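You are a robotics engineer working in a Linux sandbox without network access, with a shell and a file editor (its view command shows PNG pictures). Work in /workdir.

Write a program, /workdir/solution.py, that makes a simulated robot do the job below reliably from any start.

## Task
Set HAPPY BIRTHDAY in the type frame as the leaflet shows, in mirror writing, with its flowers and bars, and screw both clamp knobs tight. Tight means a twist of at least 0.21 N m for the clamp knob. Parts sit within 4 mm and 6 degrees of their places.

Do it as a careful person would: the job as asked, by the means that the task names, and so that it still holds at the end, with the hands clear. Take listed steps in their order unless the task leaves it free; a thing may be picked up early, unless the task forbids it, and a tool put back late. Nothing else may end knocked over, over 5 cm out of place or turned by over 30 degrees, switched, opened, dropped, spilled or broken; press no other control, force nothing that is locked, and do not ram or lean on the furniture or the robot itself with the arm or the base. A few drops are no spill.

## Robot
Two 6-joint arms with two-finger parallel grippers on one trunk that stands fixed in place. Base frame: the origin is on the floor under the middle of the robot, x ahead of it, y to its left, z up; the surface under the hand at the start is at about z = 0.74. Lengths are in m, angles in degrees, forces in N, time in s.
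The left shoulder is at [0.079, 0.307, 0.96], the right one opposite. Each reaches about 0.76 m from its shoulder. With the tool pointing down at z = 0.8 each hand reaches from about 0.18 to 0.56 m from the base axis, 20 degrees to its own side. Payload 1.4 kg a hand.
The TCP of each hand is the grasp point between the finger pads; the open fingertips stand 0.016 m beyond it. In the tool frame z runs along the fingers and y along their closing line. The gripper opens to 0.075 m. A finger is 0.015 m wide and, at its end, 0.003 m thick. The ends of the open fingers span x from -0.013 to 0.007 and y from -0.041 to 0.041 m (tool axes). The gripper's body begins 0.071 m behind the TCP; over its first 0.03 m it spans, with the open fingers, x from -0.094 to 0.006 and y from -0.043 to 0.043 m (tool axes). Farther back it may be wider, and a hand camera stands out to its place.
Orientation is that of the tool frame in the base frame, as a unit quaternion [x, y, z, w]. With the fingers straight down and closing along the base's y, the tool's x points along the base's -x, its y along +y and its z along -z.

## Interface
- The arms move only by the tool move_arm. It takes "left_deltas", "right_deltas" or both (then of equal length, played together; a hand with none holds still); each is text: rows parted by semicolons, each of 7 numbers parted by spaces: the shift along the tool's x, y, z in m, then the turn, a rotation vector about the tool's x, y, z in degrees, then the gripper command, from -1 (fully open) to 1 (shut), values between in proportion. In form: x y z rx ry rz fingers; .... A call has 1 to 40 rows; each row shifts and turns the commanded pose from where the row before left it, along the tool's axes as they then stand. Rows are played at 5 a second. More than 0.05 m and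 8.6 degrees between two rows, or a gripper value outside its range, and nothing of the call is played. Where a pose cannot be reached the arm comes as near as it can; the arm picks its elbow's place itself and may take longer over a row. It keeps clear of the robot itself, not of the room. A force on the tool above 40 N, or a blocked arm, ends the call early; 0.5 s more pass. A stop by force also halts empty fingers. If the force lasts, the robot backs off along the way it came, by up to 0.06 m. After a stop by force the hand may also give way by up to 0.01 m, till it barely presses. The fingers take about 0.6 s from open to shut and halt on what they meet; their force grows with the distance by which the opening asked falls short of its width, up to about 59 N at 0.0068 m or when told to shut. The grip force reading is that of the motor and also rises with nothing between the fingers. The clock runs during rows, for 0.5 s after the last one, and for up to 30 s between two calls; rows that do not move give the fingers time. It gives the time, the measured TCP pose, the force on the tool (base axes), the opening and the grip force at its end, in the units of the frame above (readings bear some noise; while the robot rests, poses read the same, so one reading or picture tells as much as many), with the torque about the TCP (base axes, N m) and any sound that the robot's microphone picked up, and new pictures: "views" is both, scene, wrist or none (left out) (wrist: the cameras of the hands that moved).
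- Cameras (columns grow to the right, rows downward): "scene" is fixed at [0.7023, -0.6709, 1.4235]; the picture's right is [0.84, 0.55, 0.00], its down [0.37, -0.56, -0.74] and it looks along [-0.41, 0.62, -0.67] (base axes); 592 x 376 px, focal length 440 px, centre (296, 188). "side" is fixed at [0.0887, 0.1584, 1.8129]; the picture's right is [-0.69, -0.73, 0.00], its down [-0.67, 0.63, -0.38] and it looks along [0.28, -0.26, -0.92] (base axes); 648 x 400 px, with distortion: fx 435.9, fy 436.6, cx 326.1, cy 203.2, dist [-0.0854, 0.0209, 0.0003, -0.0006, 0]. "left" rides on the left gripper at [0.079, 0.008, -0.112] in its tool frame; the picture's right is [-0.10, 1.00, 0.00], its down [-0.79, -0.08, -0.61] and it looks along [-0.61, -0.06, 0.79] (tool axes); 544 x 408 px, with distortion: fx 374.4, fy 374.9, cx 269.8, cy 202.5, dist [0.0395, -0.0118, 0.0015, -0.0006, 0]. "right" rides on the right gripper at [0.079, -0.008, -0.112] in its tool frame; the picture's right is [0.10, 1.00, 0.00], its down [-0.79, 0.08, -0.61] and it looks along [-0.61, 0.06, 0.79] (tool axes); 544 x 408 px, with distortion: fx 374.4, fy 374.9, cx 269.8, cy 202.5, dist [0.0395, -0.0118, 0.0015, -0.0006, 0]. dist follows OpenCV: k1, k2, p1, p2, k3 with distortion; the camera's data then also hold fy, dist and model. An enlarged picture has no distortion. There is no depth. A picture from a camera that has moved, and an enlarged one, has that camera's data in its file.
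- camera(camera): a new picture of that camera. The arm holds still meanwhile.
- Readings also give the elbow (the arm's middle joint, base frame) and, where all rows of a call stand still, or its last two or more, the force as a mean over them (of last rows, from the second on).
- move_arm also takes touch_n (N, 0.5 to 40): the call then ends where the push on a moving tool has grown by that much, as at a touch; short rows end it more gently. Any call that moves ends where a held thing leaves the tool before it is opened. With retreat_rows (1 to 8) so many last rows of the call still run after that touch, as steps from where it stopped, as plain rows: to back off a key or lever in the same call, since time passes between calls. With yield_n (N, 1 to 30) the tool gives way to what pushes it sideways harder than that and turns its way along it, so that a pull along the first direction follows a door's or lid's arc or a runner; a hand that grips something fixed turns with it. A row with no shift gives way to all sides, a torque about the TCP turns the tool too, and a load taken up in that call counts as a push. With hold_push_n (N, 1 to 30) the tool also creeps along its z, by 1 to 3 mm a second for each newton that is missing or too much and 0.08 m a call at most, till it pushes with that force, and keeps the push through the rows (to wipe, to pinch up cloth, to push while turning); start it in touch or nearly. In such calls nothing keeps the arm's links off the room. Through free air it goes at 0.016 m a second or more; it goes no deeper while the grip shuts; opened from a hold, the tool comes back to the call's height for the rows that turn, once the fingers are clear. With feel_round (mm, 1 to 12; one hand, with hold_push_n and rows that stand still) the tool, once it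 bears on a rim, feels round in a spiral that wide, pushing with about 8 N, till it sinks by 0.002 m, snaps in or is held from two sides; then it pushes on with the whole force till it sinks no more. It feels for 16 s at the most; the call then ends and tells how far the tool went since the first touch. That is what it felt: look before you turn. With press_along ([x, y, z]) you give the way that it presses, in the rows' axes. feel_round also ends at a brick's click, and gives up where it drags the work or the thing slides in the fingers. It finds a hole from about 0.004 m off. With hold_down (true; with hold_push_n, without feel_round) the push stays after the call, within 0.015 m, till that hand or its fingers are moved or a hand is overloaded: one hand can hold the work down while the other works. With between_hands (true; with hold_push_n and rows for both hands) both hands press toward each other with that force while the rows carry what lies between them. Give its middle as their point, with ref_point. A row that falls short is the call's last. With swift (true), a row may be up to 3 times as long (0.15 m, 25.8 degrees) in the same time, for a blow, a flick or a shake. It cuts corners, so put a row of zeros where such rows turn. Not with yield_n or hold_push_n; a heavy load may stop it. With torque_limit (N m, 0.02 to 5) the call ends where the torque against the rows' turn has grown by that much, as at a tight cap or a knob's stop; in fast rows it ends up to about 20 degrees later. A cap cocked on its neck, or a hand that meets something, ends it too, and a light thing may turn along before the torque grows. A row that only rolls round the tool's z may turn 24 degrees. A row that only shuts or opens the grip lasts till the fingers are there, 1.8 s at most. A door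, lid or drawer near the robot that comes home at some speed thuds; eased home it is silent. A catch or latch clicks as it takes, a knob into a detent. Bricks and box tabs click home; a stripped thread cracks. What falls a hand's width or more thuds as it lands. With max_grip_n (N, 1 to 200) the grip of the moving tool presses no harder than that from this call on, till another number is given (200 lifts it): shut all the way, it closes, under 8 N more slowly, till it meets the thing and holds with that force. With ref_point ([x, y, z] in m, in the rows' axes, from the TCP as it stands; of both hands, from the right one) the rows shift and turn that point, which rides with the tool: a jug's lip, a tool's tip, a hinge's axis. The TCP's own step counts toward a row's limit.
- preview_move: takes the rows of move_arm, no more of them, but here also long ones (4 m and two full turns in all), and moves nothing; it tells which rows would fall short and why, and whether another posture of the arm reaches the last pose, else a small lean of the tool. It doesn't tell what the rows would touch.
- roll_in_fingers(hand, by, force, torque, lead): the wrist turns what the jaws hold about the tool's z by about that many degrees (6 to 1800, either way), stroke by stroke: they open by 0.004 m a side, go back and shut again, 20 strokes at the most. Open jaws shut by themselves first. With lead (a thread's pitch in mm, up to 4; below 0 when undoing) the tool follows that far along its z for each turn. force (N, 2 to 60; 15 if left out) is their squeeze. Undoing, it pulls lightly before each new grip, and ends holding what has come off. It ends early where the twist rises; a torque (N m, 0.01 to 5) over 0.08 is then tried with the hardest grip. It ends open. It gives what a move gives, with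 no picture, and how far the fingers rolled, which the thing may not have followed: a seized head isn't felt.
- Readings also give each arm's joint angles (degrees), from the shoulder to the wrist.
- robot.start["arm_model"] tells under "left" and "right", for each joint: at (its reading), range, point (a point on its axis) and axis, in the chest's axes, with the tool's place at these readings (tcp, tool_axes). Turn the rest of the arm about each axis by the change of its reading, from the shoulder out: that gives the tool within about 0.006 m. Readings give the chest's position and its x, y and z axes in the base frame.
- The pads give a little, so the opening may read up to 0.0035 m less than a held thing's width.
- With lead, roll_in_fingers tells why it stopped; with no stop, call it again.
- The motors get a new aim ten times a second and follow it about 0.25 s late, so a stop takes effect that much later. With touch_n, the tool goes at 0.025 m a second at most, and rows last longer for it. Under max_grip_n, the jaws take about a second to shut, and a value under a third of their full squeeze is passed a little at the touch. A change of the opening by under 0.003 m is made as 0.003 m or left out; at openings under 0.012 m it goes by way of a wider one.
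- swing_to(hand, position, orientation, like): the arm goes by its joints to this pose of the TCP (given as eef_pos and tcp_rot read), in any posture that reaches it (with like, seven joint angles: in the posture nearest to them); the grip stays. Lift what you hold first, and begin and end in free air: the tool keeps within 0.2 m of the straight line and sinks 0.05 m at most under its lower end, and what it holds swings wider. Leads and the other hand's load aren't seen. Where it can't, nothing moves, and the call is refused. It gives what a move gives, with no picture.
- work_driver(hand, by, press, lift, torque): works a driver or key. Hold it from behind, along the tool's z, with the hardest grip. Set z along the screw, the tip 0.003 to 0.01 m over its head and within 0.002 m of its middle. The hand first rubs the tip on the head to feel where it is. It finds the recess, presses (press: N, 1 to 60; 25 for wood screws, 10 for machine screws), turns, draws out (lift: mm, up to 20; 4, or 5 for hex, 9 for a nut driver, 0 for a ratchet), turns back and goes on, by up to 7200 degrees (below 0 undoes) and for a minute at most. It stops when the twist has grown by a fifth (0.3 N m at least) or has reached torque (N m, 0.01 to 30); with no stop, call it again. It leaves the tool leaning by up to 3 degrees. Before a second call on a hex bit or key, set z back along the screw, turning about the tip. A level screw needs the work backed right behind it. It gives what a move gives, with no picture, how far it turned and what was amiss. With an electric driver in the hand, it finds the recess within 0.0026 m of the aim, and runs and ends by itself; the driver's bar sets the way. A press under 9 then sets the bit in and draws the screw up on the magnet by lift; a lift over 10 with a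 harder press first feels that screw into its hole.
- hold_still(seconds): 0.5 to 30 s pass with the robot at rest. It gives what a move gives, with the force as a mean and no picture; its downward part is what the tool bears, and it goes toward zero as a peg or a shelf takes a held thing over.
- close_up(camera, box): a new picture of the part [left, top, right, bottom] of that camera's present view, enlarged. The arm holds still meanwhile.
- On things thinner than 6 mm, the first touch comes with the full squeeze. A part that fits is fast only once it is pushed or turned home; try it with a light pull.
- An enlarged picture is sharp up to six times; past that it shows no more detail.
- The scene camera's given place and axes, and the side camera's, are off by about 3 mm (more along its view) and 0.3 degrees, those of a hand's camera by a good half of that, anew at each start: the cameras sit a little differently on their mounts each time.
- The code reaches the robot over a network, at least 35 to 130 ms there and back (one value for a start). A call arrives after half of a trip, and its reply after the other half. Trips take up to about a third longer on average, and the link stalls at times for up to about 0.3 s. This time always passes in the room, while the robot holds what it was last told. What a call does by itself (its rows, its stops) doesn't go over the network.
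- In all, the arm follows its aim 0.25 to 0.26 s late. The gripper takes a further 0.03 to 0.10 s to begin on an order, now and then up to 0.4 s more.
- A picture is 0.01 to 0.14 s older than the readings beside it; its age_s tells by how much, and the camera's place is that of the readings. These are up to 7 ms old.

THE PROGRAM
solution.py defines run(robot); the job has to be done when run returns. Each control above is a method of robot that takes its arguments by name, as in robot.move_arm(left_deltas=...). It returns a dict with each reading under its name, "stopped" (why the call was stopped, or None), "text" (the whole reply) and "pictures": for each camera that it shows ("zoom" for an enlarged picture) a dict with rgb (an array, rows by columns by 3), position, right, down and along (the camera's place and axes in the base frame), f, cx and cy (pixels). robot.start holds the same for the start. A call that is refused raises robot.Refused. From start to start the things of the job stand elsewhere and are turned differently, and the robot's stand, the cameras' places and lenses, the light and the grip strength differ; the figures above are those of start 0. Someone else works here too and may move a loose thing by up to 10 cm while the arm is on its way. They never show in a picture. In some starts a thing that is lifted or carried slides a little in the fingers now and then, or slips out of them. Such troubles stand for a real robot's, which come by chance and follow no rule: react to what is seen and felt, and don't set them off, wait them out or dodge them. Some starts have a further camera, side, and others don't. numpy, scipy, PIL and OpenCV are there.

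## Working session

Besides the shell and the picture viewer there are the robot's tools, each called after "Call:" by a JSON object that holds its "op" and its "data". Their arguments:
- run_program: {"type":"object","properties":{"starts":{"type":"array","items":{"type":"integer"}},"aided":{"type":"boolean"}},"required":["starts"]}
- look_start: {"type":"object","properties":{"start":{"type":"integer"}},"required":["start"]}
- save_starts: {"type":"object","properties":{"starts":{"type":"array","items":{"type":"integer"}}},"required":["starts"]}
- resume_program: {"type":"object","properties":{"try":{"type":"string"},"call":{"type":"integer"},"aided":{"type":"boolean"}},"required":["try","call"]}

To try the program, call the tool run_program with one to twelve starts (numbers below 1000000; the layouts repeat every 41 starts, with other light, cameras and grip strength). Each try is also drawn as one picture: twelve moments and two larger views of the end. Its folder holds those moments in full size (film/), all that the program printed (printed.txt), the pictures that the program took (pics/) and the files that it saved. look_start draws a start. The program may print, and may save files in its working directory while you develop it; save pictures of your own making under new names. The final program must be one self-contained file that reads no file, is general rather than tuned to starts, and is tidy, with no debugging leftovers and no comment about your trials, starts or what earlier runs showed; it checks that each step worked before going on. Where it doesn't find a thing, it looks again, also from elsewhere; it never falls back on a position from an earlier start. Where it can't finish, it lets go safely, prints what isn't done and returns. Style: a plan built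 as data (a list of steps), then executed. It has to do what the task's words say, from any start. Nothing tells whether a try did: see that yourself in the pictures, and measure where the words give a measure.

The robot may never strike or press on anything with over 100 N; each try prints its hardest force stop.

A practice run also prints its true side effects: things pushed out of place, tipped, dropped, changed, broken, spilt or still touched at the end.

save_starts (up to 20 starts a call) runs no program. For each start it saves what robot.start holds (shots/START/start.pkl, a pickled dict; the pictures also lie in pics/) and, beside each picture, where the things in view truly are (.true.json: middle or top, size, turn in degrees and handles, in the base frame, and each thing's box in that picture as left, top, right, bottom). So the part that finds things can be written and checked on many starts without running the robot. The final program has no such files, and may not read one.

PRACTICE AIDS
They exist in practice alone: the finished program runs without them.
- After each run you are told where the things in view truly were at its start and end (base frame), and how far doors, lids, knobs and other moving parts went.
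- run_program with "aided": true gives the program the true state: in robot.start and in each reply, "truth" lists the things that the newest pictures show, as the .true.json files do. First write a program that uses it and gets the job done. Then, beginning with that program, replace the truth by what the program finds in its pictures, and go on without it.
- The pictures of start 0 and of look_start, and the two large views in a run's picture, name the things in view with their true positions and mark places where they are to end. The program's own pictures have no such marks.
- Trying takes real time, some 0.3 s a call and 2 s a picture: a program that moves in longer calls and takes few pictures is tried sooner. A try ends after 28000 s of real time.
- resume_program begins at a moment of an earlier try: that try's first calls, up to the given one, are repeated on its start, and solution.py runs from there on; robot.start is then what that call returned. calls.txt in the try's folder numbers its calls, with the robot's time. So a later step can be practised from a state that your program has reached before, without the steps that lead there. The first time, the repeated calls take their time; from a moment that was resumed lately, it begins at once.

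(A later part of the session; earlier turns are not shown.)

View /workdir/tmp/b.png

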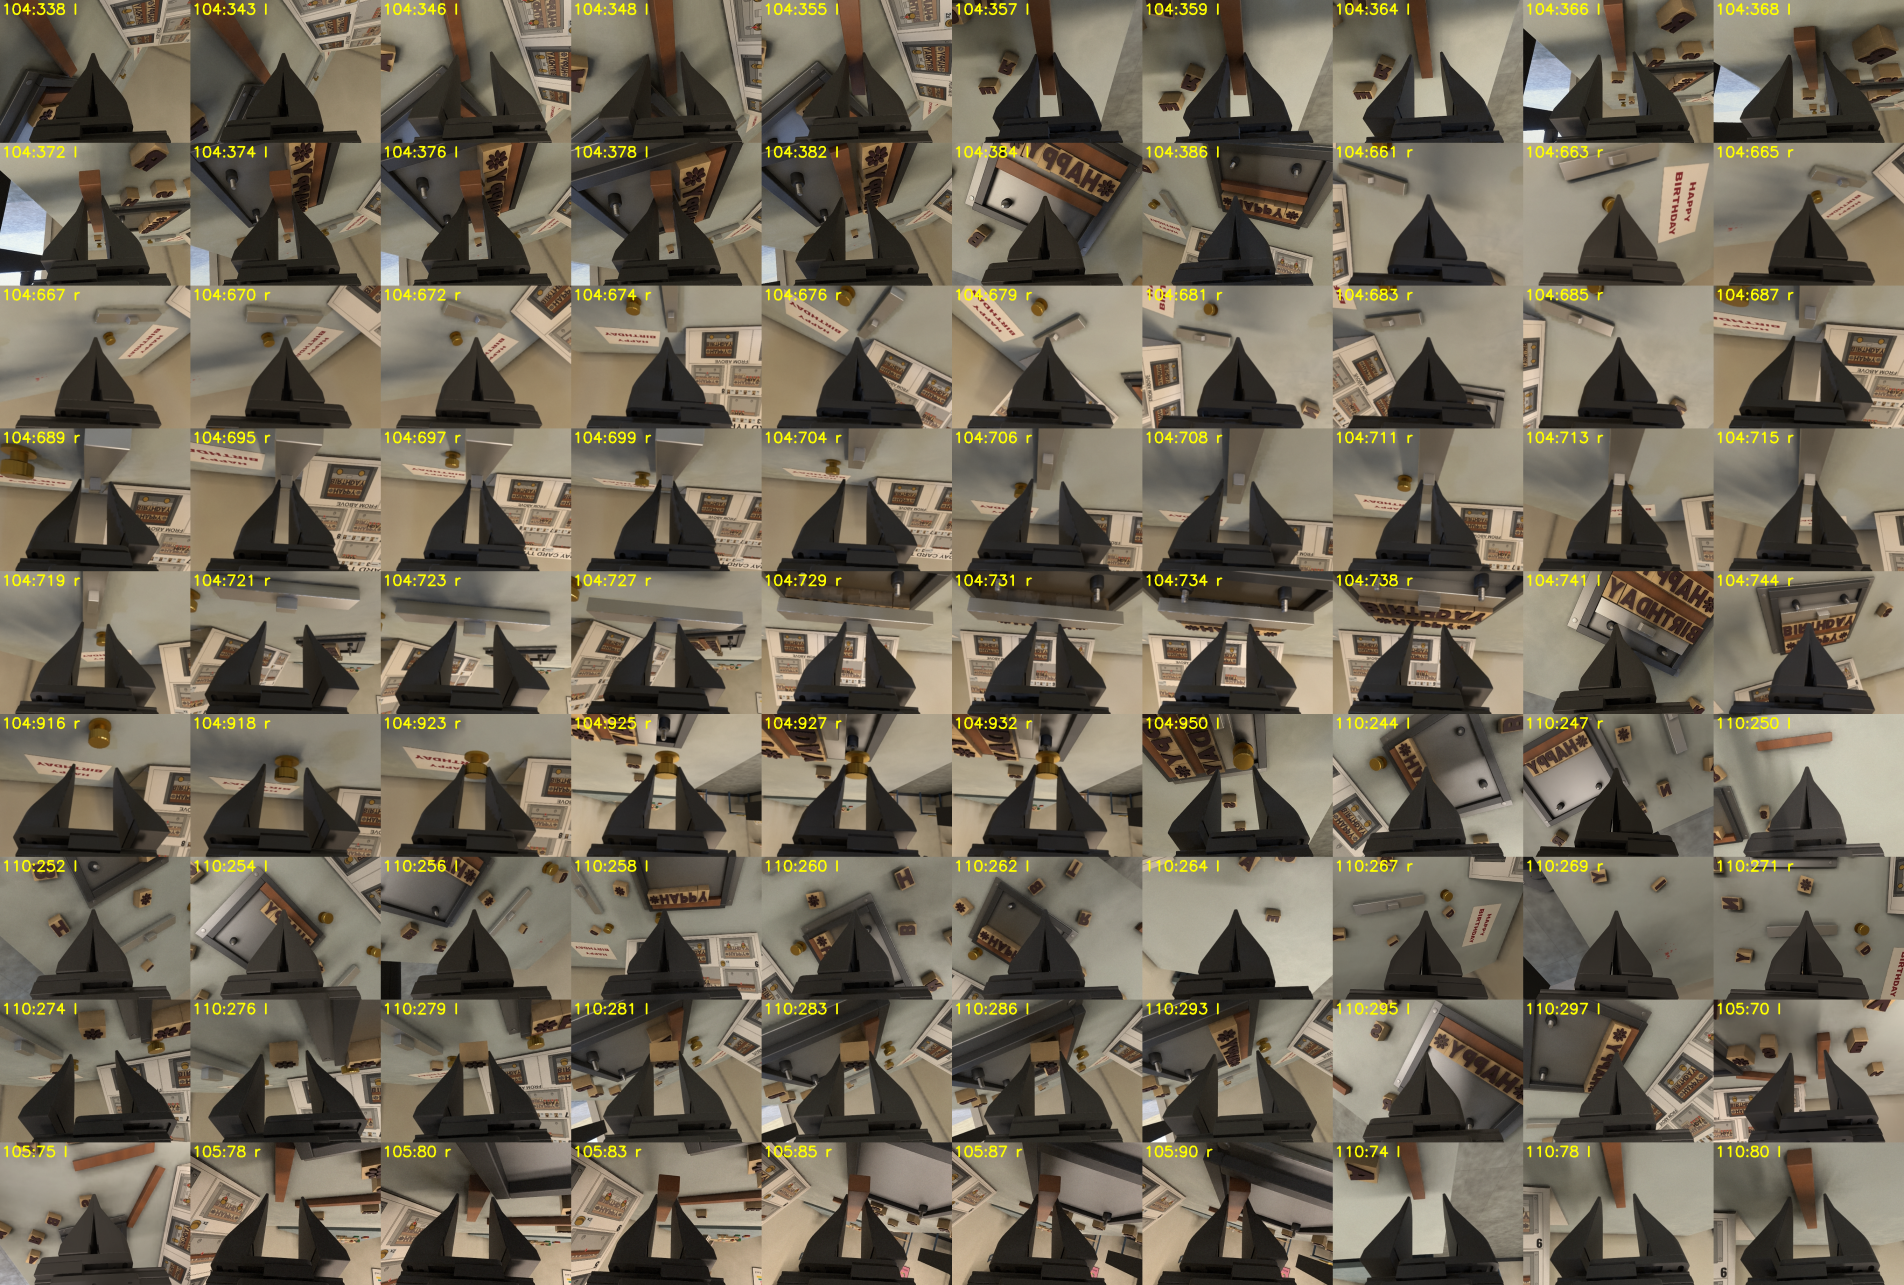

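View /workdir/tmp/c.png

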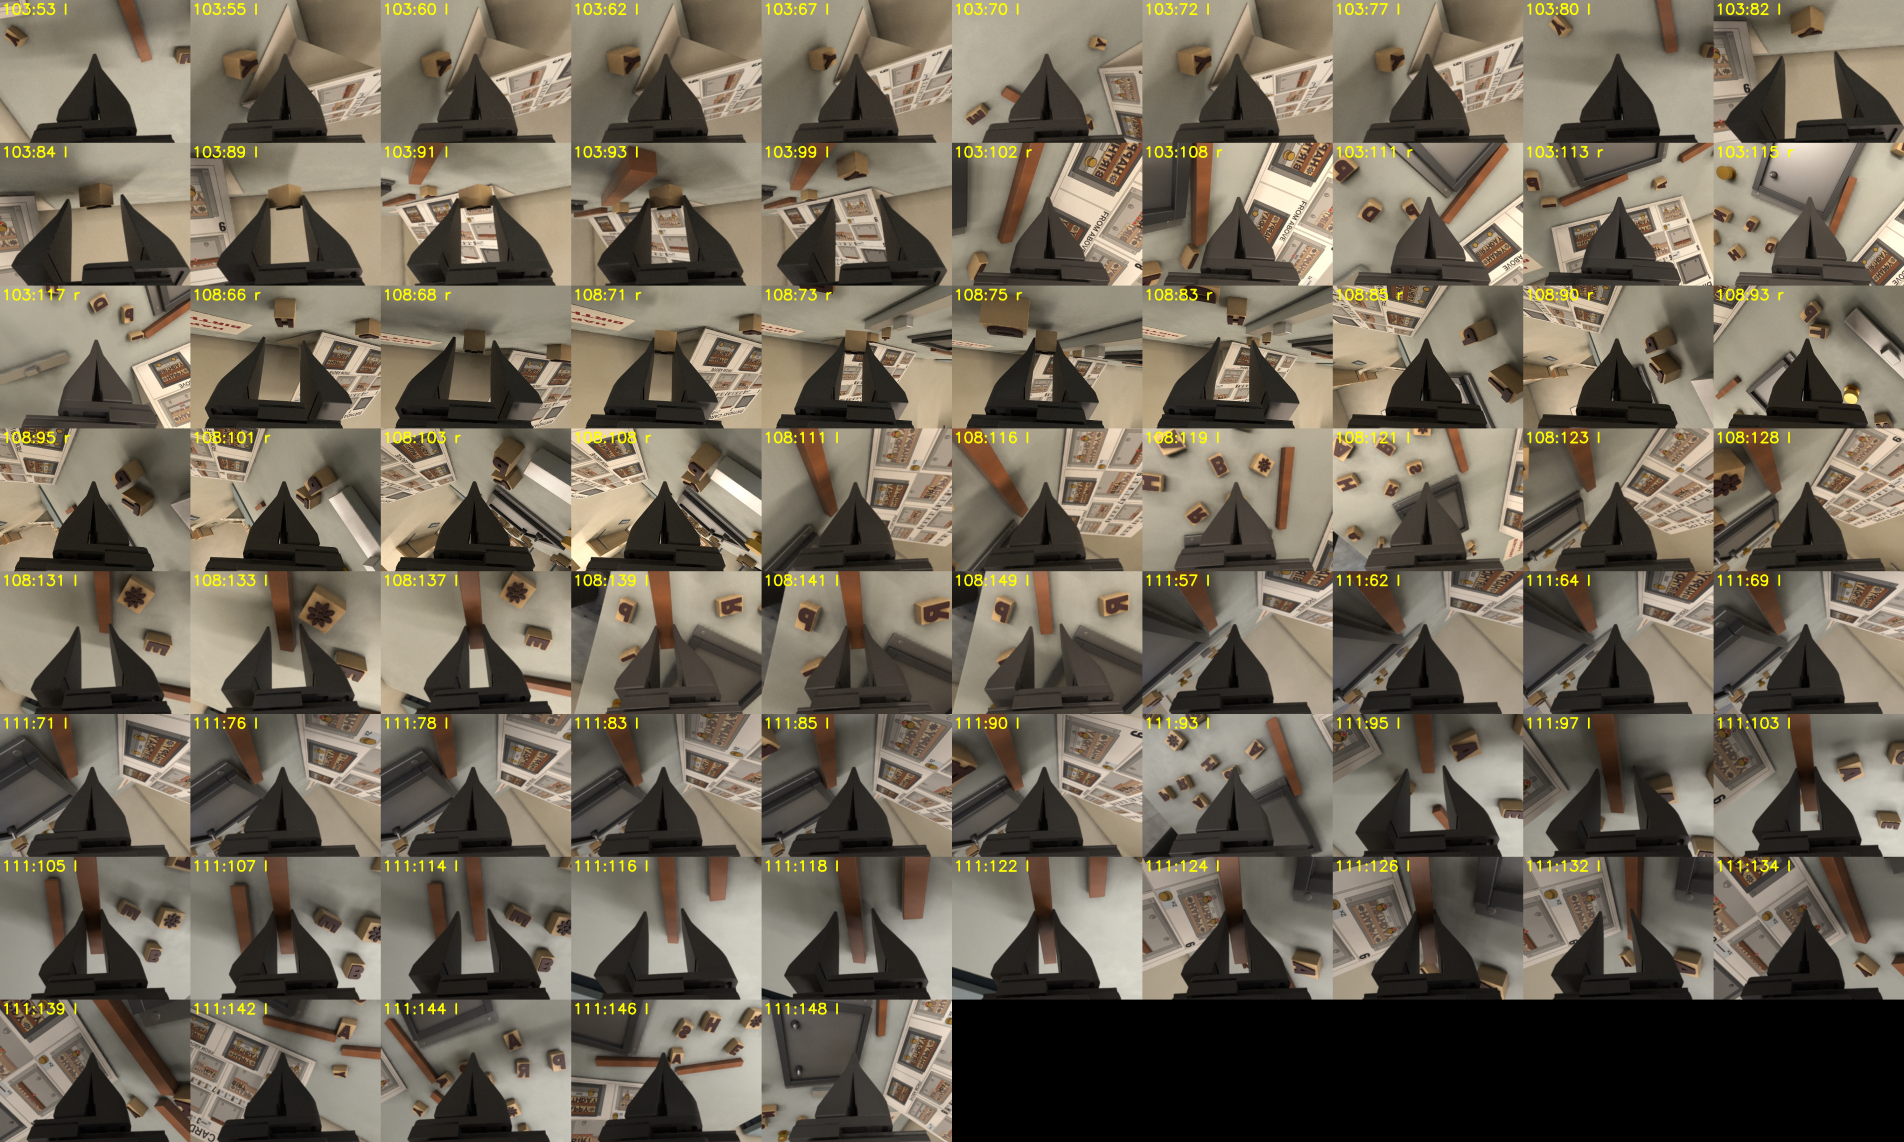

